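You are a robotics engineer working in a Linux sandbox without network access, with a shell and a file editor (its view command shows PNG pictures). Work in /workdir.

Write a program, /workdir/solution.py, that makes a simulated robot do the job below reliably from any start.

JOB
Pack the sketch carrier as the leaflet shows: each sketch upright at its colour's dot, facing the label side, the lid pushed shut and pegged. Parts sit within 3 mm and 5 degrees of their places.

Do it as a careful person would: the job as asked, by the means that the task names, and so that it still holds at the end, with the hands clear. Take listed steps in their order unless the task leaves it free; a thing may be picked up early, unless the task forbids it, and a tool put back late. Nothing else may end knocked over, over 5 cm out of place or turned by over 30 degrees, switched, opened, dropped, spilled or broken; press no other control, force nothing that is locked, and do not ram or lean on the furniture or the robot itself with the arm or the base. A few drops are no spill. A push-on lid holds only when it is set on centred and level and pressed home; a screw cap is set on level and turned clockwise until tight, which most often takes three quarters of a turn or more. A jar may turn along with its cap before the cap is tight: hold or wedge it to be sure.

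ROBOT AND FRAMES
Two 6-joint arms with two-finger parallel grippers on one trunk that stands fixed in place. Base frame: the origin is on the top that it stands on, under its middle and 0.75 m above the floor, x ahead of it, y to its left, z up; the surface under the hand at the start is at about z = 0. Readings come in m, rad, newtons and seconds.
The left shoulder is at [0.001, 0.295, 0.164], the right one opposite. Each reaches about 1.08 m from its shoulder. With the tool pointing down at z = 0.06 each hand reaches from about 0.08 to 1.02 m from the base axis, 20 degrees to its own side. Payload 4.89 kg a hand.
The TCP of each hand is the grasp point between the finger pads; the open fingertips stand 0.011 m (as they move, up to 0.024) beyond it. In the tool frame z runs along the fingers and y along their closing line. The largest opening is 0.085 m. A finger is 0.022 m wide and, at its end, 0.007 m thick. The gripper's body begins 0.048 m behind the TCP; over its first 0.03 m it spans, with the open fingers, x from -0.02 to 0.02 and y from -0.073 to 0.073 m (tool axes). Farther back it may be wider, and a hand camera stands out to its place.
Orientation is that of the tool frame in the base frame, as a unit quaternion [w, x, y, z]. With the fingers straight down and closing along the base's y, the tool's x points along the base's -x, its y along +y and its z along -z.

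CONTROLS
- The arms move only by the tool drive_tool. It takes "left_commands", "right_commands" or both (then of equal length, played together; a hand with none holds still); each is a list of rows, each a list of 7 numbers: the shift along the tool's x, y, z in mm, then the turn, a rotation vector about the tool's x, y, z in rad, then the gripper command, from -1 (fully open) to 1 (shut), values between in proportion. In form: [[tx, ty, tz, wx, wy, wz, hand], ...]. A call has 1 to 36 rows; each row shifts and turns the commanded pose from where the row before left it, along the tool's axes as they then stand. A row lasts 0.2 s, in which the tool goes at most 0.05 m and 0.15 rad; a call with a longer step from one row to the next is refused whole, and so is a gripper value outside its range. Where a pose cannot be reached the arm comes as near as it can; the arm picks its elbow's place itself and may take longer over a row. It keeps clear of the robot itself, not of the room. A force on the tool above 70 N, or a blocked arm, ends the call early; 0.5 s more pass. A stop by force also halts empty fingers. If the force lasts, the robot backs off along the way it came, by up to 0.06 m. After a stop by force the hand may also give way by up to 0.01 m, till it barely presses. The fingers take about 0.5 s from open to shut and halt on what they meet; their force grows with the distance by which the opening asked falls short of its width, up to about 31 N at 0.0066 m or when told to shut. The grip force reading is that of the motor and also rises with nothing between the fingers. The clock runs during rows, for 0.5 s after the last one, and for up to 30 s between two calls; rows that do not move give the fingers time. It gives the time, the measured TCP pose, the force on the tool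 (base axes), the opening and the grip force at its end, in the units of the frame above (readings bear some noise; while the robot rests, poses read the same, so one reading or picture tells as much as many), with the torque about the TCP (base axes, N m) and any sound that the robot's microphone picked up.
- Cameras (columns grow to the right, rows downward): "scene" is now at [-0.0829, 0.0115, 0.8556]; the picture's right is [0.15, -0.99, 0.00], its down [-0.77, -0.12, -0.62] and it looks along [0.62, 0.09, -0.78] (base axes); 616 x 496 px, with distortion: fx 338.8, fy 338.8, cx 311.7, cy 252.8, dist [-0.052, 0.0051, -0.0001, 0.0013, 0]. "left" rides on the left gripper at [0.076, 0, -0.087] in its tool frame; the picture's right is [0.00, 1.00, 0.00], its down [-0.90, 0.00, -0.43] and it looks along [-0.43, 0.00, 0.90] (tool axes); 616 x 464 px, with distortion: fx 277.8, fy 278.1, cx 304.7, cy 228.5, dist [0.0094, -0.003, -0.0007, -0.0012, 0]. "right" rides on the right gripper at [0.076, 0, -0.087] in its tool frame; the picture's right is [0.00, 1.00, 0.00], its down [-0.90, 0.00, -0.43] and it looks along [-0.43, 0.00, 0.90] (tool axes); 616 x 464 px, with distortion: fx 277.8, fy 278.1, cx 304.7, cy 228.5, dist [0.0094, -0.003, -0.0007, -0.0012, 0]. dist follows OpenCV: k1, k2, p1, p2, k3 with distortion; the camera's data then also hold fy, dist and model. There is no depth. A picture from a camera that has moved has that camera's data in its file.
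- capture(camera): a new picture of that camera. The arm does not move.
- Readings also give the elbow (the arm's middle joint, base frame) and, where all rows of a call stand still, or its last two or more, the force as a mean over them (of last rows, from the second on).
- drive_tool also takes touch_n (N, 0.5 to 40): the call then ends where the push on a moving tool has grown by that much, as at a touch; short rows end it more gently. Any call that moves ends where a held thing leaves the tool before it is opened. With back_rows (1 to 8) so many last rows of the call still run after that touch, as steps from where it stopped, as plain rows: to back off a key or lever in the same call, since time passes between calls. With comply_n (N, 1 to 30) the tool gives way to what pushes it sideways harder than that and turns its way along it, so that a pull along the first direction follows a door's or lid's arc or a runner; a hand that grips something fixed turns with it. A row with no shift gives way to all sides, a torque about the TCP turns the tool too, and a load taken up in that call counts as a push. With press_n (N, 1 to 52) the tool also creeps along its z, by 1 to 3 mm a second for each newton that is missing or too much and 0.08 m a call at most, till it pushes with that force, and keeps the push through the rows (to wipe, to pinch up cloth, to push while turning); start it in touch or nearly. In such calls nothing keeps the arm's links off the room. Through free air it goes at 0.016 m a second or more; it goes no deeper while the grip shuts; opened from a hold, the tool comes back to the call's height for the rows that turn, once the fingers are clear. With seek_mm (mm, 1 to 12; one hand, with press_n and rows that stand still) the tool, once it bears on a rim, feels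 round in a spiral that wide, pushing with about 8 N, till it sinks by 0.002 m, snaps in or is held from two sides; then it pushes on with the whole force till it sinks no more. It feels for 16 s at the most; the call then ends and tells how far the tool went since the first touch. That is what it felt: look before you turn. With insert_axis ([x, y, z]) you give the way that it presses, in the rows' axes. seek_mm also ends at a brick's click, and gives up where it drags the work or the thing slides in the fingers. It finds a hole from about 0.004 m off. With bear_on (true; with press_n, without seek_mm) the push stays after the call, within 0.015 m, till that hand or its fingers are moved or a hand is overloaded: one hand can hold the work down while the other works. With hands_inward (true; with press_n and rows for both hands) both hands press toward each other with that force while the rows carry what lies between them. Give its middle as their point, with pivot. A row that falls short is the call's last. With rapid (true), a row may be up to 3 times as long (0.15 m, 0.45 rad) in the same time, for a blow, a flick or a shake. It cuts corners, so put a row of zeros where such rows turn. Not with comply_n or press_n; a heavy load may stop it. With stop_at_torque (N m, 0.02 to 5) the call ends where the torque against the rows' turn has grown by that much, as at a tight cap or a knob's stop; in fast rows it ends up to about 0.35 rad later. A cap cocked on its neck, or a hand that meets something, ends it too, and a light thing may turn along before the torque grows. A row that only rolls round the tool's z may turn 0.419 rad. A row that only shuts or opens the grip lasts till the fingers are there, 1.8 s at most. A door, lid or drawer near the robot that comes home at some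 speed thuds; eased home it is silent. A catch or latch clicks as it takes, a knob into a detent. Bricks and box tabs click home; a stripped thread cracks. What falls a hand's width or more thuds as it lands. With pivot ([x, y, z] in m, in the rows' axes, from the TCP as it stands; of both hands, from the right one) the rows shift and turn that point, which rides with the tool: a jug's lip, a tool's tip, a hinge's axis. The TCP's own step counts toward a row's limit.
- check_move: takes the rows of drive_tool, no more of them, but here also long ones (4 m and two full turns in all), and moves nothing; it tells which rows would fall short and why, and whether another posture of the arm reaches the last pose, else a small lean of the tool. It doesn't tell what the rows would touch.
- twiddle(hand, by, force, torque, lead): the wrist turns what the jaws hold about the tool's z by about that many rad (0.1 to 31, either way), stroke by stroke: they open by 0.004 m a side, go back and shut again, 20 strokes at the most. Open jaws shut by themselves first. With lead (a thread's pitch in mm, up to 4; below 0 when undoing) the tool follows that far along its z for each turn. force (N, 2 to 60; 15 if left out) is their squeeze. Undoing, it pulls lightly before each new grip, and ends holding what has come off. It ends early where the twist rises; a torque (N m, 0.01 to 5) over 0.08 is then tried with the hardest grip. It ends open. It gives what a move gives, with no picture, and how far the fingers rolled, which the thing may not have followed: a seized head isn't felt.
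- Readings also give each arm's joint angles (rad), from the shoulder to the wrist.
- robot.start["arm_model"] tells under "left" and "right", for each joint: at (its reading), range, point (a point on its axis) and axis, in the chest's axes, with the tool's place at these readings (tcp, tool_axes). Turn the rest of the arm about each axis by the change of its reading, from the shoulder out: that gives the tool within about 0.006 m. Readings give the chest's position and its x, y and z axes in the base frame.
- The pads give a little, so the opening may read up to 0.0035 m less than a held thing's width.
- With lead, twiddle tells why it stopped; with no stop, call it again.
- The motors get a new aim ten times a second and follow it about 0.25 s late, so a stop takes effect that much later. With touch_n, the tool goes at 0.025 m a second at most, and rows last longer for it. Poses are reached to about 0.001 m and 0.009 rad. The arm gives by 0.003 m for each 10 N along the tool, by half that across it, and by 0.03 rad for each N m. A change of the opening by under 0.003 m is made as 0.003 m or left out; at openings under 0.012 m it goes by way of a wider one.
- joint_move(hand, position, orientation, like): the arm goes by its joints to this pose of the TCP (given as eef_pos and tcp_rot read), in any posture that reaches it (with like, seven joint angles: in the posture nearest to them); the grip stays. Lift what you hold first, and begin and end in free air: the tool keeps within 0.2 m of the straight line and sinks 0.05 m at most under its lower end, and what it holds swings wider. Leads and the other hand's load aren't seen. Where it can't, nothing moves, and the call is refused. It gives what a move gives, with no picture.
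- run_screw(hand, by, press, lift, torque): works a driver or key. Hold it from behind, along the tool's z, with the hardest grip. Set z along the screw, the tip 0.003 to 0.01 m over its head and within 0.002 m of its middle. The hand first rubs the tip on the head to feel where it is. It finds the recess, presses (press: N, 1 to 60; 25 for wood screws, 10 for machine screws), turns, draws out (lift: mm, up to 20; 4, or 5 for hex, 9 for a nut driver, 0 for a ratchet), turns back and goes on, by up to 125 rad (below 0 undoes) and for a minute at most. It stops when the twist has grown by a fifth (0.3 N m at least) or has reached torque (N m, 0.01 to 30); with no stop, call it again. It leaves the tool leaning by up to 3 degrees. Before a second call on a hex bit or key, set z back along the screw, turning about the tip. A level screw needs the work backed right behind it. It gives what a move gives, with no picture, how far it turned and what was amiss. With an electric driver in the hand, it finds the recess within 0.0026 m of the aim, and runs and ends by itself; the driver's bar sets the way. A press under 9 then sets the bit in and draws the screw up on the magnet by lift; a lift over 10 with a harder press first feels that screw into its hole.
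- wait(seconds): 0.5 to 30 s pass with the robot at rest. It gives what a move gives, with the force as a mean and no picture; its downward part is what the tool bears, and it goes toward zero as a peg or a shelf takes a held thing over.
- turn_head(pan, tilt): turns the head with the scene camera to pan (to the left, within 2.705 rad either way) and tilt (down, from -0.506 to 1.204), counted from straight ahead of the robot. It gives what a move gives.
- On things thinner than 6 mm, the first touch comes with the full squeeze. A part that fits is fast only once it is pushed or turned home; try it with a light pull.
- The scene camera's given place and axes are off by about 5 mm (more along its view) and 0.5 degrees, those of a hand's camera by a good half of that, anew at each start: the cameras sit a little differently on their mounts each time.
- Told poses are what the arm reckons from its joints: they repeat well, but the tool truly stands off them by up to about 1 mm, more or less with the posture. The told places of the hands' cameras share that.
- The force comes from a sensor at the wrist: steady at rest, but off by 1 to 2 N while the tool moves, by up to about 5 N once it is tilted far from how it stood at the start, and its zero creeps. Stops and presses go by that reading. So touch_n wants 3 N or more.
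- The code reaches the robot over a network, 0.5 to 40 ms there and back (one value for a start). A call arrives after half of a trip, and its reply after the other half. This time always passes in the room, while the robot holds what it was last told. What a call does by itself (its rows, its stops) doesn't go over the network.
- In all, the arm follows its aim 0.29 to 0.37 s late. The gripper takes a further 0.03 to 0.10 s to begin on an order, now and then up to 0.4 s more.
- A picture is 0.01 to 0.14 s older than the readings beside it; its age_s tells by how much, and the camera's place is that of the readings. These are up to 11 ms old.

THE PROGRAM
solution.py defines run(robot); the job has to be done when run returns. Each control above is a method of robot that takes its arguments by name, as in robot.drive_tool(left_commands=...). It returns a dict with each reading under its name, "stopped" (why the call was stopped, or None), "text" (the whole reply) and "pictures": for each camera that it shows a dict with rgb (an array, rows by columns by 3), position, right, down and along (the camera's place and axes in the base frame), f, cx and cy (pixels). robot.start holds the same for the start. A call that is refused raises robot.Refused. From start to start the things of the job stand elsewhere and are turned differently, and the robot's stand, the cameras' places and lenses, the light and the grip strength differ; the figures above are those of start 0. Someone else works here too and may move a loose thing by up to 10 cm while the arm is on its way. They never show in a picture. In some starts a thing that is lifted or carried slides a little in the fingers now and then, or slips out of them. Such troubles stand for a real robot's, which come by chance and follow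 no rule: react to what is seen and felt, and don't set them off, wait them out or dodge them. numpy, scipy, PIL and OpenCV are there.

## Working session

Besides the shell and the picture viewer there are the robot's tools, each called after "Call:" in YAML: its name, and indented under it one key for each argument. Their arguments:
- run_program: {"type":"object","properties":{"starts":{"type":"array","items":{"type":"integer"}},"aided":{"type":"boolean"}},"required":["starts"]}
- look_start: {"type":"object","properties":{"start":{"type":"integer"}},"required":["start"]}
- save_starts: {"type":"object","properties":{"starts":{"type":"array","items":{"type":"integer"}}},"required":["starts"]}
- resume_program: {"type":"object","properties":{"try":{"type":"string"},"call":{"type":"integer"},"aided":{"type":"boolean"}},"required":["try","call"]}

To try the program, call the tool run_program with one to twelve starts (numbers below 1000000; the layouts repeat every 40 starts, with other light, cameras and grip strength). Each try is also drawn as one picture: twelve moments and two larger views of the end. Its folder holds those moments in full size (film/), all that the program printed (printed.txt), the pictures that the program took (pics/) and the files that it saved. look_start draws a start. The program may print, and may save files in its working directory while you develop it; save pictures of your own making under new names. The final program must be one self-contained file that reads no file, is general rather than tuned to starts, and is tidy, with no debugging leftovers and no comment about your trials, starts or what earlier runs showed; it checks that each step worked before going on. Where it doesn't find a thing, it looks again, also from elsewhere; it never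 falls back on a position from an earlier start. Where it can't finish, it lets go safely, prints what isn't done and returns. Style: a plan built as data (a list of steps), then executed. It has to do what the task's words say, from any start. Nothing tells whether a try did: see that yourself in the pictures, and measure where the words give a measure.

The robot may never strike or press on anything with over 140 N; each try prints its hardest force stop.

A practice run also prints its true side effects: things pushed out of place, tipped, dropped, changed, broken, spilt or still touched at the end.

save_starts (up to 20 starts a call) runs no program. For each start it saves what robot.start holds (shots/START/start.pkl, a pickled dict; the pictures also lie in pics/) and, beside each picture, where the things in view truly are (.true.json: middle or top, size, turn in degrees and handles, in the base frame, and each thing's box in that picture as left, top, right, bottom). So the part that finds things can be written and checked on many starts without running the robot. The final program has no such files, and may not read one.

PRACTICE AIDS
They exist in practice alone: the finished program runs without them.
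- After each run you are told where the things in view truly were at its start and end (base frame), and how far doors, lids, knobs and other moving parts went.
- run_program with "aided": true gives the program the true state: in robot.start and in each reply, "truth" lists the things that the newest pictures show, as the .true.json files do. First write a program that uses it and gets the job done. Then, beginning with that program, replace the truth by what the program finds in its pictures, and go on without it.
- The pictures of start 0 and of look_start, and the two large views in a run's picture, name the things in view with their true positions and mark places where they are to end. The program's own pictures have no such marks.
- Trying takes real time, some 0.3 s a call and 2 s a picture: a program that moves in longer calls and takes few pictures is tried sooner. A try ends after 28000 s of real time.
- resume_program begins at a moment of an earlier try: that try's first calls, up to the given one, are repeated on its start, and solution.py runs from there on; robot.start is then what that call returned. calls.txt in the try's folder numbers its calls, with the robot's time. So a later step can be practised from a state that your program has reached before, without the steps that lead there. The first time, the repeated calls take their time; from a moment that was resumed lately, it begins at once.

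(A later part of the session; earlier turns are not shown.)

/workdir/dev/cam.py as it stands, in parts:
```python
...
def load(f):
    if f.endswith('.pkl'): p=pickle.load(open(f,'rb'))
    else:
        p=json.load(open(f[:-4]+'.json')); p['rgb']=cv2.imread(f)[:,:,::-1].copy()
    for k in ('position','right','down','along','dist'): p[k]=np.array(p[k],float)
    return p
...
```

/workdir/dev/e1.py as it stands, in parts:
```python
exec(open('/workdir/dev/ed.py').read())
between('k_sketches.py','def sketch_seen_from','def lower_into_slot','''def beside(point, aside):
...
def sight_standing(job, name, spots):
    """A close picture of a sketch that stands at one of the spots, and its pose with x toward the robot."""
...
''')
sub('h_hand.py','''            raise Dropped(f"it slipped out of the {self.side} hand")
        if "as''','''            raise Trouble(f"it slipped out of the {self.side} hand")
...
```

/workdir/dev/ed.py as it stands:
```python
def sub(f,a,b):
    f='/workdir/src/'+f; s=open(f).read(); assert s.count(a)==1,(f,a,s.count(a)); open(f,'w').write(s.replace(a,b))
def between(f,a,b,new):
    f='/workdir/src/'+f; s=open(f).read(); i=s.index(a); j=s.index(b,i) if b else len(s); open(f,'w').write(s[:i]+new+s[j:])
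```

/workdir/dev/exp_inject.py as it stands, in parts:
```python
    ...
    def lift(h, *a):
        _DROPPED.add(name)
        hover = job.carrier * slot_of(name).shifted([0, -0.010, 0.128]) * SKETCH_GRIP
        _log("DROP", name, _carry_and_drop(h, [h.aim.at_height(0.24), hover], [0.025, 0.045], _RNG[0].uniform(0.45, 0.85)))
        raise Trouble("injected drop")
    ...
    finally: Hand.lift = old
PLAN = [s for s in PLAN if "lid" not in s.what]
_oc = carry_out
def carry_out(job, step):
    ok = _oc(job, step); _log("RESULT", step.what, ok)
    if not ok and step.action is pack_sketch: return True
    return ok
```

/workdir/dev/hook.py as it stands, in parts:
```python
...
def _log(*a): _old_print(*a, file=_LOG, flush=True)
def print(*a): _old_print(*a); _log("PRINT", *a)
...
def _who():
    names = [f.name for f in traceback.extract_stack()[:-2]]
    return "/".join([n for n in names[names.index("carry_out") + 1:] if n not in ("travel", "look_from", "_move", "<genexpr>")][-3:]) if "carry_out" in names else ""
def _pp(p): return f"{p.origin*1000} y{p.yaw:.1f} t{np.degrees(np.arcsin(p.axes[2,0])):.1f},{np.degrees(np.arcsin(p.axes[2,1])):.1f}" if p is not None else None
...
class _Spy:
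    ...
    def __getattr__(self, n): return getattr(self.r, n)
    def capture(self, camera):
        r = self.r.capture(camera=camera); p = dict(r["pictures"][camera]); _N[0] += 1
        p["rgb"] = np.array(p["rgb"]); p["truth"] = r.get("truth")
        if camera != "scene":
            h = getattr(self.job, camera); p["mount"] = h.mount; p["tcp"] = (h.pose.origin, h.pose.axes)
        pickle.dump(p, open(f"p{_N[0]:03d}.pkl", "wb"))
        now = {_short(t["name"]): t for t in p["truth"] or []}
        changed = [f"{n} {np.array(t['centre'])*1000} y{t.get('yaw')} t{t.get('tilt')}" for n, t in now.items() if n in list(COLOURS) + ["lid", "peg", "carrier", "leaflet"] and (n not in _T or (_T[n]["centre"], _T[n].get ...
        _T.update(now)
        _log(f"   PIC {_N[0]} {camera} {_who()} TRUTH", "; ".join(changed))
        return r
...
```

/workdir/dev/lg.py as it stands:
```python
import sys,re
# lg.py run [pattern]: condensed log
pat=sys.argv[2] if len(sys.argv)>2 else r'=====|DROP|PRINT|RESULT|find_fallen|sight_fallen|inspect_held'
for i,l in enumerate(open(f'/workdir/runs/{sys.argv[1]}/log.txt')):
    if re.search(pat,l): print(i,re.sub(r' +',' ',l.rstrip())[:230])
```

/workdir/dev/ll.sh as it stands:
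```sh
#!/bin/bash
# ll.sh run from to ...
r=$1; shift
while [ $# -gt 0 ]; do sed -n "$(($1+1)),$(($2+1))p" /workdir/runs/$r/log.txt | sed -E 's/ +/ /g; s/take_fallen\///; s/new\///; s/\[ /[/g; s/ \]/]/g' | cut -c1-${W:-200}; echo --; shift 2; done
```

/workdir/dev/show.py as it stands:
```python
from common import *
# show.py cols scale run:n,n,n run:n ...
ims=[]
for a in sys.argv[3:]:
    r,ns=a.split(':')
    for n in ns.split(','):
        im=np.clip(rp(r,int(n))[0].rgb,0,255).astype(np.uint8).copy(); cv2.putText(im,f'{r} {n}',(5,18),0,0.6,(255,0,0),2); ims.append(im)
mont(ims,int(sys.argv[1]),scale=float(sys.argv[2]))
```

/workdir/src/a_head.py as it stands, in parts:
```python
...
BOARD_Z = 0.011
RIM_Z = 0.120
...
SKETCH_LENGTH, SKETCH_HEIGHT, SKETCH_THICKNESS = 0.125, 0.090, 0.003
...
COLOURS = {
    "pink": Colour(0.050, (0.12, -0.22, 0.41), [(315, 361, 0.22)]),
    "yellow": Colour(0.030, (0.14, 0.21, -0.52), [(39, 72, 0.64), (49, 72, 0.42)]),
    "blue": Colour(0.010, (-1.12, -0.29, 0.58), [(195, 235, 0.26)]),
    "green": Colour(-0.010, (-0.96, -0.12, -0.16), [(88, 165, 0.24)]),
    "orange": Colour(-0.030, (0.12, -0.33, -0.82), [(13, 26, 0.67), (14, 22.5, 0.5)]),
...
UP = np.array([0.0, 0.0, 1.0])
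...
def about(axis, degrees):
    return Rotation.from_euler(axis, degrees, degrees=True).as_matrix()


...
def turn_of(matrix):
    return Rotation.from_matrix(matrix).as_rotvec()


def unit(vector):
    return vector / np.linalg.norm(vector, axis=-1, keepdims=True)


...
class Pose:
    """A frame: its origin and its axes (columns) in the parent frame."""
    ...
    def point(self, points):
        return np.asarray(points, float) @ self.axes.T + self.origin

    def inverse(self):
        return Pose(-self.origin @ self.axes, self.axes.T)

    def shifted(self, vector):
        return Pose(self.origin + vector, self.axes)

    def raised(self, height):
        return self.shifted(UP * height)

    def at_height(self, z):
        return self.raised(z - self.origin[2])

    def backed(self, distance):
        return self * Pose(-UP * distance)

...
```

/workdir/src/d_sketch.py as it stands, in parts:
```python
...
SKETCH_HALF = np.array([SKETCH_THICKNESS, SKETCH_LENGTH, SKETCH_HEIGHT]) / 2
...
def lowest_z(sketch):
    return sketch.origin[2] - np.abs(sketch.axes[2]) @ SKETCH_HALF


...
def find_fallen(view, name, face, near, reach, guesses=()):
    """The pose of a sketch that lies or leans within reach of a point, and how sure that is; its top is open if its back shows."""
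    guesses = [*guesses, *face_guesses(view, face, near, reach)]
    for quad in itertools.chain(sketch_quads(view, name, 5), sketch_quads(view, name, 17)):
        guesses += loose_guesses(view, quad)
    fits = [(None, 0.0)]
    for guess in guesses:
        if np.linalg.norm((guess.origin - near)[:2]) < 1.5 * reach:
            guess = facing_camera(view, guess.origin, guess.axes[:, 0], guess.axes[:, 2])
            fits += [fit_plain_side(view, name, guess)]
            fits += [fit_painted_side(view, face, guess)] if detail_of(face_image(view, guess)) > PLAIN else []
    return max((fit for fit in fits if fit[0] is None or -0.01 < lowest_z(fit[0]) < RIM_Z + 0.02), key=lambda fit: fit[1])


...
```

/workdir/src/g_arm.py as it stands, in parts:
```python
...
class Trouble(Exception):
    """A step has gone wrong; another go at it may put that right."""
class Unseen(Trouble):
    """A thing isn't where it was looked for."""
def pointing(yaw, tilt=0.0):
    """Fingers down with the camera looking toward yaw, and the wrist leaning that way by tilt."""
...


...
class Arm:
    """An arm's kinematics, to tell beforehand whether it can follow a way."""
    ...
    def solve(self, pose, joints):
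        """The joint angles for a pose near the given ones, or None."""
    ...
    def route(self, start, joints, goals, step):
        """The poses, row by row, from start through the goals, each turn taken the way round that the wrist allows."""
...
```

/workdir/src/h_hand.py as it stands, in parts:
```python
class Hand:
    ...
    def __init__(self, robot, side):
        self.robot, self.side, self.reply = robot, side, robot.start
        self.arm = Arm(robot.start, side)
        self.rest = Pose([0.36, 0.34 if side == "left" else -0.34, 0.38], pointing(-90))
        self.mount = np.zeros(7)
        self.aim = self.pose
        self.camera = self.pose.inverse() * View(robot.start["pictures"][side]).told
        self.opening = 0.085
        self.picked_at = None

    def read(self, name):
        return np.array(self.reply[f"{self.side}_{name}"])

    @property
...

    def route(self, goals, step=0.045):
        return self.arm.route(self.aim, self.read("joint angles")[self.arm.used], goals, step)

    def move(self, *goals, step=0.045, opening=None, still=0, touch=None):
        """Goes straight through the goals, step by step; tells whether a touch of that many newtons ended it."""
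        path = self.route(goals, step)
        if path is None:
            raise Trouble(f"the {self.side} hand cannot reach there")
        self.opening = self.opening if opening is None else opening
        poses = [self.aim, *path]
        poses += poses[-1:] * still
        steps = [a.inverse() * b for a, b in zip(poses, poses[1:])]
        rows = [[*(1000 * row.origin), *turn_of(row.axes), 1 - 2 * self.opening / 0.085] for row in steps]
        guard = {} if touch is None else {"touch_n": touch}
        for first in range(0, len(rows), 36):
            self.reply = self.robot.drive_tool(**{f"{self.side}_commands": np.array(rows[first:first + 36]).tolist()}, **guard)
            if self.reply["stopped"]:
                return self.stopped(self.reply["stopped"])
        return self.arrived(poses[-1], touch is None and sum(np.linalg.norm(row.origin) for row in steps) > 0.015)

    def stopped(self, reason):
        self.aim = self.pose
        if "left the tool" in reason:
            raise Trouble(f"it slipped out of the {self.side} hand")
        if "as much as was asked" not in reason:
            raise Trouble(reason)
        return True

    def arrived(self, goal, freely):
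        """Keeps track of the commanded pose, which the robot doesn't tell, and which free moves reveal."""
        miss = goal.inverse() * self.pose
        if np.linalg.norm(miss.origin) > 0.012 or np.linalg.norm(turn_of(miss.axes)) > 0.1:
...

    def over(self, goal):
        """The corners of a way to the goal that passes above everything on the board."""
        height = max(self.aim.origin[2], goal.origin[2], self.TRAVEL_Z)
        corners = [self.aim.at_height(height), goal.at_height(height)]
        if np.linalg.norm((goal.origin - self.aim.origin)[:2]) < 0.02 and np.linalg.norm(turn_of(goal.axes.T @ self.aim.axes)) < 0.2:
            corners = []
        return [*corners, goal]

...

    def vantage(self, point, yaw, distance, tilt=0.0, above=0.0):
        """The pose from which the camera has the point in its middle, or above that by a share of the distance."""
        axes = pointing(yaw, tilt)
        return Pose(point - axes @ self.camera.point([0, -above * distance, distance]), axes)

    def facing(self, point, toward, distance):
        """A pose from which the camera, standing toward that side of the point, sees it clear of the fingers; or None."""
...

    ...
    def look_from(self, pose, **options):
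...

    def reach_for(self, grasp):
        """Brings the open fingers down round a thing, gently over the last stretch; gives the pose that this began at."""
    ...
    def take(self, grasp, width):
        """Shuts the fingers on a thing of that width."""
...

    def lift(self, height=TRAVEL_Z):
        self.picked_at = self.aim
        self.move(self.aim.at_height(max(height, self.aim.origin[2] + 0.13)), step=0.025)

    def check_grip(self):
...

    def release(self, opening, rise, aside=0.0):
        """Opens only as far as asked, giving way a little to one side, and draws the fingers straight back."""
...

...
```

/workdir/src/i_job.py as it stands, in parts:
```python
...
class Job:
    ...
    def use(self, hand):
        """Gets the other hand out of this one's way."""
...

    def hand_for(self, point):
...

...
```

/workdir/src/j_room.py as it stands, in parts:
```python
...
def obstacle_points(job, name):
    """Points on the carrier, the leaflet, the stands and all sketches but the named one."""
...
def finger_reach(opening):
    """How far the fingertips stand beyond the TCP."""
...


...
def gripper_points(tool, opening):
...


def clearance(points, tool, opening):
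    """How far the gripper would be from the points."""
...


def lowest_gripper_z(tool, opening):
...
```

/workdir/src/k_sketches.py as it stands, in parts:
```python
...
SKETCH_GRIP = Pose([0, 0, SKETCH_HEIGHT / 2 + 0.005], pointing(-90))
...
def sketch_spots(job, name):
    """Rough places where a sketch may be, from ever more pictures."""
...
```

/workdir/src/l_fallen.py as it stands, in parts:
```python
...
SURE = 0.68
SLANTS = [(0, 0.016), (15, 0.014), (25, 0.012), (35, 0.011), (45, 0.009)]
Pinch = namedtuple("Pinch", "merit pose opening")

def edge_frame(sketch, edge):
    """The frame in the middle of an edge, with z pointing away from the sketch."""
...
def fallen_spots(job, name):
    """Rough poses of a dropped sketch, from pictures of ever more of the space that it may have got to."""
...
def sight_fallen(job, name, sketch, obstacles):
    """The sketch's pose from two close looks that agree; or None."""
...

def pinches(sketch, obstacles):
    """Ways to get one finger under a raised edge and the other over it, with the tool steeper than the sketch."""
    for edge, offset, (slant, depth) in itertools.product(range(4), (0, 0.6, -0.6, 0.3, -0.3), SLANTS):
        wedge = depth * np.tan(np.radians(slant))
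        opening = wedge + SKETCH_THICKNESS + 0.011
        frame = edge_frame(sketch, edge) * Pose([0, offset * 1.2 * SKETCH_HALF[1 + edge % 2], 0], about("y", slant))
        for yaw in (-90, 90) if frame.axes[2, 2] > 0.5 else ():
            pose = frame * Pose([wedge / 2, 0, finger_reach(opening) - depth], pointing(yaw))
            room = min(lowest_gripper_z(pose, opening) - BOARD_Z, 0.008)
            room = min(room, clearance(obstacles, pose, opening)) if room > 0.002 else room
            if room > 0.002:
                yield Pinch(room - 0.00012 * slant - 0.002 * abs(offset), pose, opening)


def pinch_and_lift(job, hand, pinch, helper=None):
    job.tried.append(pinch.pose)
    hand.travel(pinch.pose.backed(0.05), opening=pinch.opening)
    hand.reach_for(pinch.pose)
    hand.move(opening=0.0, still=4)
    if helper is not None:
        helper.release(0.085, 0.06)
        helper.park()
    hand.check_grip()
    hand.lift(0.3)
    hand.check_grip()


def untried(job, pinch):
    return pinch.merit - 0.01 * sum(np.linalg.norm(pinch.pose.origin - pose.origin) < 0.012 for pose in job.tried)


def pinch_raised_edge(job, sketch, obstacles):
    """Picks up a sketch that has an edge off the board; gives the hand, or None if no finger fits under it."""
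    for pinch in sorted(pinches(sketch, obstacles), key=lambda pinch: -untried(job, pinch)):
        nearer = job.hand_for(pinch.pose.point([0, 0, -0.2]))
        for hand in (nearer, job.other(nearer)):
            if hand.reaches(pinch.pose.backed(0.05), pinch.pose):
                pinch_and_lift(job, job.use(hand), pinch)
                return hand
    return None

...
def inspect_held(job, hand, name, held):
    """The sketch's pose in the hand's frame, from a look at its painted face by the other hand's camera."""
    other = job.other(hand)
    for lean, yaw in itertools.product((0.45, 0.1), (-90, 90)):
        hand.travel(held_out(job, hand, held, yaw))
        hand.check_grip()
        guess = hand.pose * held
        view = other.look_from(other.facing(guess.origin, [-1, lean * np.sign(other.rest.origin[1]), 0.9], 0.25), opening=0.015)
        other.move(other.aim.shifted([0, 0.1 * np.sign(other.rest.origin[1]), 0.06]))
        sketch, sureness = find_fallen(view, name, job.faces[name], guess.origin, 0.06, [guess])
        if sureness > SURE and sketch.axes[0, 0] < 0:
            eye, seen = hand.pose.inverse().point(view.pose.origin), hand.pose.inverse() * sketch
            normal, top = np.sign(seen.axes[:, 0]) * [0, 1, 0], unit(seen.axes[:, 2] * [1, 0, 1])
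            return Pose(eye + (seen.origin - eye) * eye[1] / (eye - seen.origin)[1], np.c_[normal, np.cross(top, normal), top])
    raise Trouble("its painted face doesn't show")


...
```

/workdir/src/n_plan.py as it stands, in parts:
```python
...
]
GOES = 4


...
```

```bash
cd /workdir/dev; cat > t_arm4.py <<'E'
from common import *
st=pickle.load(open('/workdir/shots/2/start.pkl','rb'))
for side in('left','right'):
    a=Arm(st,side); print(side,np.degrees(a.limits).round().tolist(),np.degrees(a.rest)); 
    print(np.round(a.points*1000), a.axes)
a=Arm(st,'right'); rest=Pose([0.36,-0.34,0.38],pointing(-90))
def follow(a,j,start,goals):
    p=a.route(start,j,goals,0.045)
    if p is None: return None
    for q in p: j=a.solve(q,j)
    return j
j=follow(a,a.rest,a.tool,[rest]); print(np.degrees(j))
for yaw in (90,-90):
    g=Pose([0.6435,-0.1166,0.085],about('y',31)@pointing(yaw))
    k=follow(a,j,rest,[g.at_height(0.38),g]); print(yaw,k is not None and np.degrees(k))
    if k is not None:
        for z in (0.24,0.3,0.38):
            u=follow(a,k,g,[g.at_height(z)]); print(z,u is not None and np.degrees(u))
E
python3 t_arm4.py
```

```text
left [[-170.0, 170.0], [-95.0, 112.0], [2.0, 164.0], [-66.0, 273.0], [-170.0, 170.0], [-175.0, 175.0]] [25.91  4.29 78.24 82.65 89.93 25.86]
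[[ 60. 420. 164.]
 [ -0. 296. 164.]
 [ 86. 400. 588.]
 [435. 230. 639.]
 [380. 116. 639.]
 [470.  72. 539.]] [[ 0.    0.   -1.  ]
 [ 0.44  0.9   0.  ]
 [ 0.44  0.9   0.  ]
 [-0.44 -0.9   0.  ]
 [ 0.9  -0.44  0.  ]
 [-0.    0.    1.  ]]
right [[-170.0, 170.0], [-95.0, 112.0], [2.0, 164.0], [-66.0, 273.0], [-170.0, 170.0], [-175.0, 175.0]] [-15.7    5.12  89.76  94.88  90.   -15.67]
[[  60. -420.  164.]
 [  97. -287.  164.]
 [  98. -424.  587.]
 [ 474. -529.  554.]
 [ 509. -407.  554.]
 [ 605. -434.  454.]] [[ 0.    0.    1.  ]
 [ 0.27  0.96  0.  ]
 [ 0.27  0.96  0.  ]
 [-0.27 -0.96  0.  ]
 [-0.96  0.27  0.  ]
 [-0.    0.   -1.  ]]
[-10.71 -28.54 106.12  77.59  90.    79.29]
90 False
-90 False
```

```bash
cd /workdir; for r in 023_start2 015_start11 015_start14 014_start8; do echo $r; grep -n -B3 "leaflet" runs/$r/log.txt | sed -E 's/ +/ /g; s/TRUTH.*(leaflet [^;]*).*/\1/; s/ e\[.*//' | grep -v "fit_\|find_s\|spot_\|=====" | cut -c1-120 | head -24; done
```

```text
023_start2
6-RESULT find the carrier True
8- 10.4 l carry_out/calibrate/watch_carrier [466. 44.5 300. ]
9: PIC 2 left calibrate/watch_carrier/look leaflet [189. 66. 133.] y84.0 t0
--
132- 158.0 r clear_hands/clear/park [ 360. -340. 380.]
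133-RESULT pack the pink sketch False
135: PIC 35 scene sketch_spots/pictures/scene leaflet [197. 68. 133.] y82.0 t0
--
307- 417.9 r clear_hands/clear/park [ 360. -340. 380.]
308-RESULT pack the green sketch False
310: PIC 67 scene sketch_spots/pictures/scene leaflet [203. 68. 133.] y80.0 t0
015_start11
2- 3.8 r overviews/use/park [ 360. -340. 380.]
3- 5.7 l carry_out/find_carrier/overviews [520. 50. 420.]
4: PIC 1 left find_carrier/overviews/look leaflet [214. -71. 133.] y81.0 t0
--
47- 52.2 r pack_sketch/take_sketch/take [ 562. -319.4 106. ]
48- 54.1 r pack_sketch/take_sketch/lift [ 562. -319.4 240. ]
49- 56.6 r pack_sketch/insert_sketch/watch_carrier [ 565.1 -109.8 240. ]
50: PIC 16 right insert_sketch/watch_carrier/look leaflet [221. -74. 133.] y83.0 t0
--
167- 199.9 r pack_sketch/take_sketch/take [ 672.1 -319.5 106. ]
168- 201.8 r pack_sketch/take_sketch/lift [ 672.1 -319.5 240. ]
169- 204.7 r pack_sketch/insert_sketch/watch_carrier [ 490.3 -111.4 240. ]
170: PIC 32 right insert_sketch/watch_carrier/look leaflet [231. -66. 133.] y84.0 t0
--
226- 278.7 r shut_lid/slide_lid_in/brace_carrier [ 525.1 -208.1 85. ]
227- 280.8 r shut_lid/slide_lid_in/brace_carrier [ 524.5 -188.1 85. ]
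228- 282.1 l shut_lid/slide_lid_in/watch_carrier [516.8 93.3 174.5]
229: PIC 39 left slide_lid_in/watch_carrier/look leaflet [233. -66. 133.] y85.0 t0
--
240- 303.0 r carry_out/shut_lid/unbrace_carrier [ 527.8 -217.8 95. ]
241- 306.7 r shut_lid/unbrace_carrier/park [ 360. -340. 380.]
242- 308.6 l shut_lid/lid_in_groove/watch_carrier [521.5 -54. 230. ]
243: PIC 40 left lid_in_groove/watch_carrier/look leaflet [234. -67. 133.] y85.0 t0
--
015_start14
2- 3.8 r overviews/use/park [ 360. -340. 380.]
3- 6.5 l carry_out/find_carrier/overviews [520. 50. 420.]
4: PIC 1 left find_carrier/overviews/look leaflet [224. 86. 133.] y96.0 t0
--
197- 236.5 l pack_sketch/take_sketch/take [672.5 355.7 106. ]
198- 238.4 l pack_sketch/take_sketch/lift [672.5 355.7 240. ]
199- 241.9 l pack_sketch/insert_sketch/watch_carrier [474.4 -12.9 240. ]
200: PIC 36 left insert_sketch/watch_carrier/look leaflet [232. 89. 133.] y93.0 t0
014_start8
2- 3.9 r overviews/use/park [ 360. -340. 380.]
3- 5.8 l carry_out/find_carrier/overviews [520. 50. 420.]
4: PIC 1 left find_carrier/overviews/look leaflet [186. -64. 133.] y88.0 t0
--
38- PIC 14 scene sketch_spots/pictures/scene TRUTH 
40- 45.3 r take_sketch/locate_sketch/sketch_seen_from [ 418.4 -348.1 210. ]
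41: PIC 15 right locate_sketch/sketch_seen_from/look leaflet [188. -65. 133.] y88.0 t0
--
47- 51.9 r pack_sketch/take_sketch/take [ 512.2 -320. 106. ]
48- 53.8 r pack_sketch/take_sketch/lift [ 512.2 -320. 240. ]
49- 56.3 r pack_sketch/insert_sketch/watch_carrier [ 514.7 -109.8 240. ]
50: PIC 16 right insert_sketch/watch_carrier/look leaflet [192. -66. 133.] y89.0 t0
--
167- 198.1 r pack_sketch/take_sketch/take [ 622.5 -320.3 106. ]
168- 200.0 r pack_sketch/take_sketch/lift [ 622.5 -320.3 240. ]
169- 202.8 r pack_sketch/insert_sketch/watch_carrier [ 442.7 -112.6 240. ]
170: PIC 32 right insert_sketch/watch_carrier/look leaflet [197. -68. 133.] y91.0 t0
--
226- 275.5 r shut_lid/bring_lid/brace_carrier [ 473.9 -210.2 85. ]
227- 277.6 r shut_lid/bring_lid/brace_carrier [ 473.8 -190.2 85. ]
228- 278.9 l shut_lid/bring_lid/watch_carrier [471.9 91.3 174.5]
229: PIC 39 left bring_lid/watch_carrier/look leaflet [205. -70. 133.] y93.0 t0
--
239- 298.4 r carry_out/shut_lid/unbrace_carrier [ 473.1 -219.9 95. ]
```

```bash
cd /workdir; cat > dev/e2.py <<'E'
exec(open('/workdir/dev/ed.py').read())
between('h_hand.py','    def route(self','    def stopped','''    def route(self, goals, step=0.045):
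        return self.arm.route(self.aim, self.read("joint angles")[self.arm.used], goals, step)

    def rows(self, path):
        steps = [a.inverse() * b for a, b in zip([self.aim, *path], path)]
        return np.array([[*(1000 * row.origin), *turn_of(row.axes), 1 - 2 * self.opening / 0.085] for row in steps])

    def can_follow(self, *goals):
        """Whether the joints allow a way through the goals on which the robot keeps clear of itself."""
        path = self.route(goals)
        if path is None:
            return False
        rows = self.rows(path[::-1][::1 + len(path) // 36][::-1])
        return "fall short" not in self.robot.check_move(**{f"{self.side}_commands": rows.tolist()})["text"]

    def move(self, *goals, step=0.045, opening=None, still=0, touch=None):
        """Goes straight through the goals, step by step; tells whether a touch of that many newtons ended it."""
        path = self.route(goals, step)
        if path is None:
            raise Trouble(f"the {self.side} hand cannot reach there")
        self.opening = self.opening if opening is None else opening
        end = path[-1] if path else self.aim
        rows = self.rows(path + [end] * still)
        guard = {} if touch is None else {"touch_n": touch}
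        for first in range(0, len(rows), 36):
            self.reply = self.robot.drive_tool(**{f"{self.side}_commands": rows[first:first + 36].tolist()}, **guard)
            if self.reply["stopped"]:
                return self.stopped(self.reply["stopped"])
        return self.arrived(end, touch is None and np.linalg.norm(rows[:, :3], axis=1).sum() > 15)

''')
between('h_hand.py','    def over(self','    def vantage','''    def way_to(self, goal, *beyond):
        """The corners of a way to the goal that passes above everything on the board and can go on from there; or None."""
        start, end = (pose.at_height(max(pose.origin[2], self.travel_z)) for pose in (self.aim, goal))
        level = max(start.origin[2], end.origin[2])
        ways_over = [[start.at_height(level), end.at_height(level), goal], [start, end, goal], [start, self.rest, end, goal]]
        if np.linalg.norm((goal.origin - self.aim.origin)[:2]) < 0.02 and np.linalg.norm(turn_of(goal.axes.T @ self.aim.axes)) < 0.2:
            ways_over = [[goal]]
        return next((way for way in ways_over if self.can_follow(*way, *beyond)), None)

    def reaches(self, *goals):
        return self.way_to(*goals) is not None

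    def travel(self, goal, *beyond, **options):
        way = self.way_to(goal, *beyond)
        if way is None:
            raise Trouble(f"the {self.side} hand cannot reach there")
        self.move(*way, **options)

    def park(self):
        if np.linalg.norm(self.aim.origin - self.rest.origin) < 0.01:
            return
        if self.reaches(self.rest):
            return self.travel(self.rest)
        self.move(self.aim.at_height(max(self.aim.origin[2], self.TRAVEL_Z)))
        self.reply = self.robot.joint_move(hand=self.side, position=self.rest.origin.tolist(), like=self.first_joints.tolist(),
                                           orientation=np.roll(Rotation.from_matrix(self.rest.axes).as_quat(), 1).tolist())
        self.aim = self.pose

''')
sub('h_hand.py','''        self.picked_at = None

    def read''','''        self.picked_at = None
        self.travel_z = self.TRAVEL_Z
        self.first_joints = self.read("joint angles")

    def read''')
sub('h_hand.py','''    def lift(self, height=TRAVEL_Z):
        self.picked_at = self.aim
        self.move(self.aim.at_height(max(height, self.aim.origin[2] + 0.13)), step=0.025)''','''    def lift(self, travel_z=TRAVEL_Z):
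        self.picked_at, self.travel_z = self.aim, travel_z
        self.move(self.aim.at_height(max(travel_z, self.aim.origin[2] + 0.13)), step=0.025)''')
sub('h_hand.py','''        self.picked_at = None
        self.move(self.aim.shifted(aside)''','''        self.picked_at, self.travel_z = None, self.TRAVEL_Z
        self.move(self.aim.shifted(aside)''')
between('l_fallen.py','def pinches',None,'''def pinches(sketch, obstacles):
    """Ways to get one finger under a raised edge and the other over it, with the tool steeper than the sketch."""
    for edge, offset, (slant, depth) in itertools.product(range(4), (0, 0.36, -0.36, 0.72, -0.72), SLANTS):
        wedge = depth * np.tan(np.radians(slant))
        opening = wedge + SKETCH_THICKNESS + 0.011
        frame = edge_frame(sketch, edge) * Pose([0, offset * SKETCH_HALF[1 + edge % 2], 0])
        for yaw in (-90, 90):
            grip = Pose(UP * (finger_reach(opening) - depth), pointing(yaw))
            pose = frame * Pose(np.zeros(3), about("y", slant)) * grip.shifted([wedge / 2, 0, 0])
            if pose.axes[2, 2] < -0.5 and lowest_gripper_z(pose, opening) > BOARD_Z + 0.002:
                room = min(clearance(obstacles, pose, opening), clearance(obstacles, pose.backed(0.025), opening), 0.008)
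                if room > 0.002:
                    yield Pinch(room - 0.00012 * slant - 0.002 * abs(offset), pose, opening, (frame * grip).inverse() * sketch)


def novelty(job, pose):
    """Falls below zero with each earlier go from about this pose."""
    return -0.01 * sum(np.exp(-np.sum((pose.backed(0.1).origin - tried.backed(0.1).origin) ** 2) / 0.04 ** 2) for tried in job.tried)


def best_first(job, options):
    return sorted(options, key=lambda option: -option.merit - novelty(job, option.pose))


def close_on(job, hand, pinch):
    job.tried.append(pinch.pose)
    hand.travel(pinch.pose.backed(0.025), pinch.pose, opening=pinch.opening)
    hand.reach_for(pinch.pose)
    hand.move(opening=0.0, still=4)


def pinch_raised_edge(job, sketch, obstacles):
    """Shuts a hand on a sketch that has an edge off the board; gives the hand and its pinch, or None."""
    for pinch in best_first(job, pinches(sketch, obstacles))[:20]:
        hand = job.use(job.hand_for(pinch.pose.backed(0.2).origin))
        if hand.reaches(pinch.pose.backed(0.025), pinch.pose, pinch.pose.at_height(CARRY_Z)):
            close_on(job, hand, pinch)
            return hand, pinch
    return None


def swung(sketch, edge, degrees):
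    """The motion that shoves an edge of a lying sketch a little and raises it, with the opposite edge as the hinge."""
    hinge = edge_frame(sketch, edge) * Pose([-SKETCH_HALF[0], 0, -2 * SKETCH_HALF[2 - edge % 2]])
    return hinge * Pose(-UP * (0.003 + 0.00024 * degrees), about("y", degrees)) * hinge.inverse()


def tiltings(sketch, obstacles):
    """Ways for one hand to tip up a lying sketch, with a finger on its face and the other against an edge."""
    for edge, offset, yaw in itertools.product(range(4), (-0.015, 0.015), (-90, 90)):
        frame = edge_frame(sketch, edge) * Pose([SKETCH_HALF[0], offset, -0.0395], about("y", 88))
        press, swing = frame * Pose(UP * finger_reach(0.085), pointing(yaw)), swung(sketch, edge, TIP_UP)
        room = min(clearance(obstacles, press, 0.085), clearance(obstacles, swing * press, 0.085), 0.008)
        options = list(pinches(swing * sketch, np.r_[obstacles, gripper_points(swing * press, 0.085)])) if room > 0.002 else []
        if options:
            yield Tilting(room + max(pinch.merit for pinch in options) - 0.003 * (edge % 2), swing * press, press, edge, options)


def tip_up(job, hand, sketch, tilting):
    """Tips up a lying sketch; gives how much higher than thought it lay."""
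    job.tried.append(tilting.pose)
    press = tilting.press
    hand.travel(press.raised(0.03), press, tilting.pose, opening=0.085, still=2)
    hand.move(press.raised(0.01), step=0.015)
    if not hand.move(press.raised(-0.015), step=0.002, touch=4) or hand.pose.origin[2] > press.origin[2] + 0.005:
        raise Trouble("the fingers don't come down on it")
    felt = Pose(UP * (hand.pose.origin[2] - press.origin[2]))
    shoved = press.shifted(-0.003 * edge_frame(sketch, tilting.edge).axes[:, 2])
    hand.move(felt * swung(sketch, tilting.edge, 0) * shoved, felt * swung(sketch, tilting.edge, 0) * shoved.raised(-0.005), step=0.003)
    hand.move(*(felt * swung(sketch, tilting.edge, angle) * shoved.raised(-0.005) for angle in np.linspace(5, TIP_UP, 5)), step=0.006)
    return felt.raised(0.002)


def tip_up_and_pinch(job, sketch, obstacles):
    """Lets one hand tip up a sketch that lies flat, and shuts the other on it; gives that hand and its pinch, or None."""
    job.use(job.left).park()
    for tilting in best_first(job, tiltings(sketch, obstacles)):
        options = best_first(job, tilting.pinches)
        helper = job.left if (tilting.pose.backed(0.3).origin - options[0].pose.backed(0.3).origin)[1] > 0 else job.right
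        hand = job.other(helper)
        if not (helper.reaches(tilting.press.raised(0.03), tilting.press, tilting.pose) and any(hand.reaches(pinch.pose) for pinch in options[:4])):
            continue
        felt = tip_up(job, helper, sketch, tilting)
        for pinch in options[:20]:
            pinch = pinch._replace(pose=felt * pinch.pose)
            if hand.reaches(pinch.pose.backed(0.025), pinch.pose):
                close_on(job, hand, pinch)
                helper.move(helper.aim.backed(0.06), step=0.015)
                helper.park()
                return hand, pinch
        raise Trouble("the hands are in each other's way")
    return None


def held_out(job, hand, held, yaw):
    """The pose in which a hand holds a sketch out to the other one."""
    axes = pointing(yaw, 45 * np.sign(yaw) * hand.outward)
    place = [max(job.carrier.origin[0] + 0.03, 0.56), job.carrier.origin[1] + 0.18, 0.2]
    return Pose(place - axes @ held.origin, axes)


def inspect_held(job, hand, name, held):
    """The sketch's pose in the hand's frame, from a look at its painted face by the other hand's camera."""
    other = job.other(hand)
    for lean, yaw in itertools.product((0.35, 0.7), (-90, 90)):
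        hand.travel(held_out(job, hand, held, yaw))
        hand.check_grip()
        guess = hand.pose * held
        pose = other.facing(guess.origin, [-0.9, lean * other.outward, 1], 0.27)
        if pose is None:
            continue
        view = other.look_from(pose, opening=0.015)
        other.park()
        sketch, sureness = find_fallen(view, name, job.faces[name], guess.origin, 0.06, [guess], lowest_z(guess))
        if sureness > SURE and sketch.axes[0, 0] < 0:
            eye, seen = hand.pose.inverse().point(view.pose.origin), hand.pose.inverse() * sketch
            normal, top = np.sign(seen.axes[:, 0]) * [0, 1, 0], unit(seen.axes[:, 2] * [1, 0, 1])
            return Pose(eye + (seen.origin - eye) * eye[1] / (eye - seen.origin)[1], np.c_[normal, np.cross(top, normal), top])
    raise Trouble("its painted face doesn't show")


def hand_over(job, hand, held):
    """Passes a sketch on, to be taken by its top edge or else by a side; gives its pose in the new grip, and whether that is the top."""
    other, offers = job.other(hand), []
    for yaw, edge in itertools.product((-90, 90), range(4)):
        pose = held_out(job, hand, held, yaw)
        frame = edge_frame(pose * held, edge)
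        if frame.axes[:, 2] @ unit(UP + [0, other.outward, 0]) > 0.7:
            offers.append((min(edge, 4 - edge), pose, frame.backed(SKETCH_HALF[2]) * SKETCH_GRIP))
    turns, pose, grasp = min(offers, key=lambda offer: offer[0])
    hand.travel(pose)
    other.travel(grasp.backed(0.05), grasp, opening=0.03)
    hand.check_grip()
    other.take(grasp, SKETCH_THICKNESS)
    other.picked_at = grasp.raised(BOARD_Z - lowest_z(pose * held))
    hand.release(0.03, 0.05)
    hand.park()
    return grasp.inverse() * pose * held, turns == 0


def locate_fallen(job, name):
    """The pose of a dropped sketch, and points on the things round it."""
    for other in COLOURS:
        if other not in job.stands:
            with contextlib.suppress(Unseen):
                job.stands[other] = sight_standing(job, other, sketch_spots(job, other))[1]
    for rough in fallen_spots(job, name):
        obstacles = obstacle_points(job, name)
        obstacles = obstacles[np.linalg.norm(obstacles - rough.origin, axis=1) < 0.35]
        sketch = sight_fallen(job, name, rough, obstacles)
        if sketch is not None:
            return sketch, obstacles
    raise Unseen("it doesn't show")


def take_fallen(job, name):
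    """Picks up a dropped sketch and passes it from hand to hand till one has it by its top edge."""
    sketch, obstacles = locate_fallen(job, name)
    taken = pinch_raised_edge(job, sketch, obstacles) or tip_up_and_pinch(job, sketch, obstacles)
    if taken is None:
        raise Trouble("there is no room for the fingers round it")
    hand, held = taken[0], taken[1].held
    hand.check_grip()
    hand.lift(CARRY_Z)
    for _ in range(4):
        held, by_top = hand_over(job, hand, inspect_held(job, hand, name, held))
        hand = job.other(hand)
        if by_top:
            hand.picked_at = job.stands[name] * SKETCH_GRIP
            return hand
    raise Trouble("it can't be turned upright")
''')
sub('l_fallen.py','''Pinch = namedtuple("Pinch", "merit pose opening")''','''TIP_UP, CARRY_Z = 25, 0.29
Pinch = namedtuple("Pinch", "merit pose opening held")
Tilting = namedtuple("Tilting", "merit pose press edge pinches")''')
sub('l_fallen.py',', [guess], lowest_z(guess))',', [guess])')
sub('h_hand.py','''        self.rest = Pose([0.36, 0.34 if side == "left" else -0.34, 0.38], pointing(-90))''','''        self.outward = 1 if side == "left" else -1
        self.rest = Pose([0.36, 0.34 * self.outward, 0.38], pointing(-90))''')
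sub('d_sketch.py','-0.01 < lowest_z(fit[0]) < RIM_Z + 0.02','-0.01 < lowest_z(fit[0]) < RIM_Z + 0.03')
sub('n_plan.py','GOES = 4','GOES = 6')
E
python3 dev/e2.py; python3 dev/build.py hook exp_inject
python3 - <<'E'
s=open('/workdir/dev/hook.py').read()
s=s.replace('''not in ("travel", "look_from", "_move", "<genexpr>")''','''not in ("travel", "look_from", "_move", "<genexpr>", "new", "take_fallen", "carry_out", "pack_sketch", "take_sketch", "look", "use", "capture")''')
s=s.replace('''    def capture(self''','''    def check_move(self, **k):
        r = self.r.check_move(**k)
        if "fall short" in r["text"]: _log("      CHECK", _who(), r["text"][:150])
        return r
    def joint_move(self, **k):
        _log("      JOINT_MOVE"); return self.r.joint_move(**k)
    def capture(self''')
open('/workdir/dev/hook.py','w').write(s)
s=open('/workdir/dev/exp_inject.py').read()
s=s.replace('    if not ok and step.action is pack_sketch: return True\n','').replace('PLAN = [s','GOES = 4\nPLAN = [s')
open('/workdir/dev/exp_inject.py','w').write(s)
E
sed -i "s/r'=====|DROP|PRINT|RESULT|find_fallen|sight_fallen|inspect_held'/r'DROP|PRINT|RESULT pack|  sight_fallen|  inspect_held|JOINT'/" dev/lg.py; python3 dev/build.py hook exp_inject
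```

```text
1873 lines
1879 lines
```

Call:
run_program:
  starts: [2]
  aided: true

```text
start 2: the program ran to its end; ended at 693 s after 490 calls; force stops 0; side effects: none; picture: runs/028_start2/film.png
truly, at the start (base frame, m): pink sea sketch middle [0.511, -0.22, 0.056], turned 90.0 degrees; yellow sea sketch middle [0.401, 0.355, 0.056], turned 90.0 degrees; blue sea sketch middle [0.401, -0.22, 0.056], turned 90.0 degrees; green sea sketch middle [0.511, 0.355, 0.056], turned 90.0 degrees; orange sea sketch middle [0.621, -0.22, 0.056], turned 90.0 degrees; purple sea sketch middle [0.621, 0.355, 0.056], turned 90.0 degrees; sliding lid middle [0.588, 0.186, 0.023], turned 90.0 degrees; locking peg middle [0.589, -0.125, 0.027], turned 112.0 degrees; sketch carrier middle [0.465, 0.006, 0.065], turned 90.0 degrees; sketch carrier work board middle [0.5, 0.05, 0.015], turned 90.0 degrees; sketch carrier leaflet middle [0.189, 0.066, 0.133], turned 84.0 degrees
truly, at the end (base frame, m): pink sea sketch middle [0.509, -0.295, 0.056], turned 90.0 degrees; yellow sea sketch middle [0.401, 0.355, 0.056], turned 90.0 degrees; blue sea sketch middle [0.401, -0.22, 0.056], turned 90.0 degrees; green sea sketch middle [0.511, 0.355, 0.056], turned 90.0 degrees; orange sea sketch middle [0.621, -0.22, 0.056], turned 90.0 degrees; purple sea sketch middle [0.621, 0.355, 0.056], turned 90.0 degrees; sliding lid middle [0.588, 0.186, 0.023], turned 90.0 degrees; locking peg middle [0.589, -0.125, 0.027], turned 112.0 degrees; sketch carrier leaflet middle [0.195, 0.068, 0.133], turned 82.0 degrees
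pack the pink sketch: injected drop
pack the pink sketch: its painted face doesn't show
pack the pink sketch: its painted face doesn't show
pack the pink sketch: it doesn't go into its slot
Not done: pack the pink sketch; pack the yellow sketch; pack the blue sketch; pack the green sketch; pack the orange sketch; pack the purple sketch; take the hands away
```

```bash
cd /workdir; python3 dev/lg.py 028_start2 'DROP|PRINT|RESULT pack|  sight_fallen|  inspect_held|JOINT|CHECK|find_fallen|PIC.*inspect|held_sketch' | cut -c1-190 | head -70
```

```text
51 DROP pink (7, 10)
52 PRINT pack the pink sketch: injected drop
102  find_fallen 0.30 [ 420.1 -377.2 156.7] y-117.9 t41.0,-49.0 n[-35.4 -66.7 65.6] top[ 87.1 -49. -2.9]
106  find_fallen 0.50 [ 446.9 -108.7 201.5] y-135.3 t36.7,-46.7 n[-56.9 -56.4 59.8] top[ 81.7 -46.8 33.7]
110  find_fallen 0.88 [ 513. -157.8 69.6] y1.1 t0.1,-16.1 n[100. 1.9 0.2] top[-0.7 27.7 96.1]
113  find_fallen 0.95 [ 513.2 -159.6 70.4] y0.7 t0.3,-16.1 n[100. 1.2 0.5] top[-0.8 27.7 96.1]
116  find_fallen 0.95 [ 513.3 -158.3 70.2] y0.8 t-0.0,-16.1 n[100. 1.4 -0.1] top[-0.3 27.7 96.1]
119  find_fallen 0.95 [ 514.4 -158.7 71.8] y0.8 t-0.0,-16.5 n[100. 1.4 -0.1] top[-0.3 28.3 95.9]
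120  sight_fallen [ 513.9 -158.5 71. ] y-179.2 t0.0,16.3
128  PIC 37 left inspect_held TRUTH pink [560. 185. 199.] y-90.0 t45
130  find_fallen 0.38 [538.6 121.1 159. ] y5.8 t73.6,-14.9 n[28.1 2.8 95.9] top[ 31.2 94.2 -12. ]
133  PIC 38 left inspect_held TRUTH pink [560. 186. 200.] y90.0 t45
135  find_fallen 0.67 [560.7 186.8 201.4] y-0.6 t-0.6,44.8 n[100. -1. -1.1] top[ 0.1 -70.5 70.9]
138  PIC 39 left inspect_held TRUTH pink [560. 185. 200.] y-90.0 t45
140  find_fallen 0.50 [577.6 176.3 185.6] y170.4 t-6.7,-35.3 n[-97.9 16.6 -11.7] top[-19.1 -55.7 80.8]
143  PIC 40 left inspect_held TRUTH pink [560. 186. 200.] y90.0 t45
145  find_fallen 0.74 [560.8 187.5 201.9] y-0.4 t-0.5,45.0 n[100. -0.8 -1. ] top[ 0.1 -70.7 70.7]
146 PRINT pack the pink sketch: its painted face doesn't show
169  find_fallen 0.32 [ 466.2 -399.9 146.8] y-122.9 t49.2,-40.7 n[-35.5 -54.8 75.7] top[ 86.2 -50.5 3.8]
173  find_fallen 0.47 [ 430.3 -183.1 74.7] y-117.5 t68.3,-19.6 n[-17.1 -32.9 92.9] top[98.5 -7.1 15.6]
177  find_fallen 0.87 [ 511.8 -156.9 69.2] y1.4 t0.2,-15.9 n[100. 2.5 0.4] top[-1.1 27.3 96.2]
180  find_fallen 0.96 [ 512.3 -158.5 70.2] y0.6 t0.4,-15.5 n[100. 1.1 0.8] top[-1. 26.8 96.3]
183  find_fallen 0.93 [ 512.4 -157.1 70.1] y1.0 t0.1,-15.7 n[100. 1.7 0.1] top[-0.6 27.1 96.3]
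184  sight_fallen [ 512.4 -157.8 70.2] y0.8 t0.2,-15.6
192  PIC 50 left inspect_held TRUTH pink [560. 185. 199.] y90.0 t45
194  find_fallen 0.62 [561.3 185.5 199.2] y0.1 t-0.3,44.3 n[100. 0.2 -0.5] top[ 0.5 -69.8 71.6]
197  PIC 51 left inspect_held TRUTH pink [560. 185. 200.] y-90.0 t45
199  find_fallen 0.53 [566.1 189. 192.6] y172.8 t-4.4,-35.3 n[-98.9 12.6 -7.7] top[-13.5 -56.7 81.3]
202  PIC 52 left inspect_held TRUTH pink [560. 185. 200.] y90.0 t45
204  find_fallen 0.75 [561.1 185.1 200.1] y0.4 t-0.0,44.6 n[100. 0.7 -0.1] top[ 0.6 -70.2 71.2]
207  PIC 53 left inspect_held TRUTH pink [560. 185. 200.] y-90.0 t45
209  find_fallen 0.56 [555.2 194.7 201.9] y177.2 t-4.9,-36.1 n[-99.5 4.9 -8.5] top[ -9.8 -58.7 80.4]
210 PRINT pack the pink sketch: its painted face doesn't show
233  find_fallen 0.08 [ 509.6 -146.5 168.2] y0.1 t0.8,-65.2 n[100. 0.2 1.3] top[-0.7 90.8 42. ]
237  find_fallen 0.46 [ 439.4 -142.6 137.3] y-129.1 t44.5,-41.6 n[-45. -55.3 70.1] top[ 88.4 -38.7 26.1]
241  find_fallen 0.87 [ 512.3 -157. 68.1] y1.2 t0.1,-15.8 n[100. 2.1 0.2] top[-0.7 27.2 96.2]
244  find_fallen 0.94 [ 513.8 -158. 70. ] y1.4 t0.3,-16.0 n[100. 2.4 0.5] top[-1.1 27.5 96.1]
247  find_fallen 0.92 [ 513.5 -157. 70. ] y1.1 t-0.2,-15.6 n[100. 1.8 -0.3] top[-0.2 26.9 96.3]
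250  find_fallen 0.95 [ 514.6 -157.9 71.5] y1.2 t-0.1,-16.1 n[100. 2.1 -0.2] top[-0.3 27.7 96.1]
251  sight_fallen [ 514.1 -157.4 70.8] y-178.9 t0.2,15.9
259  PIC 64 left inspect_held TRUTH pink [559. 185. 198.] y-90.0 t43
261  find_fallen 0.48 [552. 194.5 208.4] y174.5 t-22.7,-37.1 n[-91.8 8.8 -38.6] top[-35.3 -62.4 69.8]
264  PIC 65 left inspect_held TRUTH pink [560. 188. 200.] y90.0 t47
266  find_fallen 0.67 [561. 188.5 199.9] y0.4 t-0.5,47.0 n[100. 0.6 -0.9] top[ 1.1 -73.2 68.2]
269  PIC 66 left inspect_held TRUTH pink [560. 185. 198.] y-90.0 t43
271  find_fallen 0.78 [561.5 184.9 198.3] y-179.8 t-0.0,-42.7 n[-100. -0.3 -0. ] top[ 0.1 -67.8 73.5]
272  inspect_held [-1. 0. 58.1] top[ 4.3 0. -99.9] guess [-0. -0. 57.2] [ -0. -0. -100.]
283  PIC 67 right inspect_held TRUTH pink [559. 185. 198.] y-90.0 t135; leaflet [195. 68. 133.] y82.0 t0
285  find_fallen 0.78 [560.6 184.1 198.4] y0.1 t0.2,-44.8 n[100. 0.2 0.4] top[ 0.2 70.5 -70.9]
288  PIC 68 right inspect_held TRUTH pink [560. 185. 198.] y-90.0 t45
290  find_fallen 0.61 [574.9 183.5 181.3] y156.8 t16.5,-19.7 n[-88.1 37.8 28.3] top[ 10.5 -42.8 89.8]
293  PIC 69 right inspect_held TRUTH pink [560. 184. 198.] y-90.0 t135
295  find_fallen 0.91 [561.1 183.8 198.3] y-0.1 t0.3,-44.9 n[100. -0.1 0.6] top[ 0.5 70.6 -70.8]
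298  PIC 70 right inspect_held TRUTH pink [559. 185. 198.] y-90.0 t45
300  find_fallen 0.72 [550.1 171.9 206.8] y158.8 t5.8,-20.4 n[-92.8 35.9 10.1] top[ -3.9 -36.1 93.2]
301  inspect_held [ 3.2 0. 72.6] top[ 91.5 0. -40.4] guess [ 0. 0. 67.5] [100. 0. -0.]
313  held_sketch [514.3 -6.3 190.1] y0.2 t-0.1,-0.1 d[-0. 4.2 0.1]
322  held_sketch [514.8 -6.8 190.1] y0.6 t-0.2,0.8 d[-0. 3.6 0.2]
331  held_sketch [515.4 -7.4 190. ] y0.2 t-0.0,0.3 d[-0. 3.4 0.1]
340  held_sketch [514.7 -7.3 190.2] y0.6 t-0.0,-0.1 d[-0. 3.9 0.3]
349  held_sketch [515.4 -6.5 189. ] y0.2 t-0.1,0.6 d[-0. 3.4 -0.9]
362  held_sketch [519.7 -16.3 186.7] y-3.0 t0.1,0.2 d[ 0.3 5.4 -3.3]
372  held_sketch [520.2 -17.7 190.7] y-3.5 t0.1,0.7 d[0.2 3.6 1.1]
379 PRINT pack the pink sketch: it doesn't go into its slot
385 RESULT pack the pink sketch False
386 PRINT Not done: pack the pink sketch; pack the yellow sketch; pack the blue sketch; pack the green sketch; pack the orange sketch; pack the purple sketch; take the hands away
```

```bash
cd /workdir/dev; python3 show.py 4 0.62 028_start2:37,38,39,40,66,67,68,69,70,72,77,78; cd ..; W=150 dev/ll.sh 028_start2 302 325
```

```text
 585.6 l hand_over [560. 239.5 249.] e[-0.3 -0.5 -0.6] r[0. -0. -0.3] F[0.9 -0.5 2.1] gap2.8 
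 592.0 r hand_over [560. 149.8 293.2] e[0.5 -0.3 0.6] r[0.3 -0.1 -0.1] F[2.1 0.4 0.7] gap29.9 
 592.8 r hand_over/take/reach_for [560. 158.8 269.9] e[0.1 -0.1 0.6] r[0.2 -0.1 -0.] F[2.2 -0.2 0.7] gap29.9 
 594.6 r hand_over/take/reach_for [560. 167.9 246.6] e[0. 0.4 -0.3] r[0.2 0. 0.] F[2.8 -0.7 0.5] gap29.9 
 596.4 r hand_over/take [560. 167.9 246.6] e[-0.3 0.3 0.3] r[0.2 0. 0.] F[1.6 -0.3 0.9] gap2.8 
 598.0 l hand_over/release [560. 239.5 249.] e[0.2 -0.5 -0.8] r[-0.1 -0.1 -0.1] F[1.2 -0.2 2.4] gap29.9 
 599.5 l hand_over/release [560. 274.9 284.4] e[0.1 -0.6 -0.6] r[0. -0.2 -0.2] F[1.2 0.2 2.4] gap29.9 
 606.0 l hand_over/park [360. 340. 380.] e[0.4 -0.5 -1.2] r[0.1 0.1 0.2] F[0.3 -0.8 0.3] gap29.9 
 612.5 r insert_sketch/watch_carrier [514.5 -10.3 240.] e[-0.1 0.1 -0.] r[-0.2 0.1 -0.1] F[1.1 0.4 0.1] gap2.8 
 PIC 71 right insert_sketch/watch_carrier TRUTH pink [514. -15. 187.] y90.0 t24
 fit_carrier 6 [465.1 5.6 0.] y0.4 t0.0,0.0
 held_sketch [514.3 -6.3 190.1] y0.2 t-0.1,-0.1 d[-0. 4.2 0.1]
 613.5 r insert_sketch/lower_into_slot [515.2 -1.6 226.9] e[0.7 0.3 -0.] r[-0.1 0.1 -0.2] F[0.6 -0.3 0.8] gap2.8 
 615.3 r insert_sketch/lower_into_slot [515.2 -1.6 210.4] e[-0.2 0.3 0.8] r[-0.1 0.1 -0.2] F[0.5 -0.2 0.4] gap2.8 
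 616.5 r insert_sketch/lower_into_slot [515.2 -4.6 210.4] e[-0.8 -0. 0.8] r[-0.1 0.1 -0.2] F[0.9 -0.3 -0.1] gap2.8 
 619.0 r insert_sketch/lower_into_slot [515.2 -4.6 190.9] e[-0.8 0.3 5.9] r[-0.1 0.1 -0.2] F[0.5 0.2 0.8] gap2.8 TOUCH 
 620.2 r insert_sketch [514.4 -4.3 240.] e[0.4 0. 0.4] r[0. 0. 0.] F[0.3 -0.1 -0.3] gap2.8 
 621.4 r insert_sketch/watch_carrier [515.2 -10.6 240.] e[-0.2 -0.1 -0.1] r[0.3 0.2 0.3] F[0.8 0. 0.2] gap2.8 
 PIC 72 right insert_sketch/watch_carrier TRUTH pink [515. -15. 188.] y91.0 t24
 fit_carrier 6 [465.4 5.6 0.] y0.4 t0.0,0.0
 held_sketch [514.8 -6.8 190.1] y0.6 t-0.2,0.8 d[-0. 3.6 0.2]
 622.5 r insert_sketch/lower_into_slot [515.4 0.3 226.8] e[0.1 -0.5 0.2] r[0.3 0.1 0.3] F[1.2 -0.6 0.2] gap2.8 
 624.3 r insert_sketch/lower_into_slot [515.4 0.3 210.3] e[0.3 0.1 -0.7] r[0.3 0.1 0.3] F[1.4 0.2 0.3] gap2.8 
 625.5 r insert_sketch/lower_into_slot [515.5 -2.7 210.3] e[0.3 -0.1 -0.9] r[0.3 0.1 0.3] F[0.7 0.2 0.6] gap2.8 
--
```

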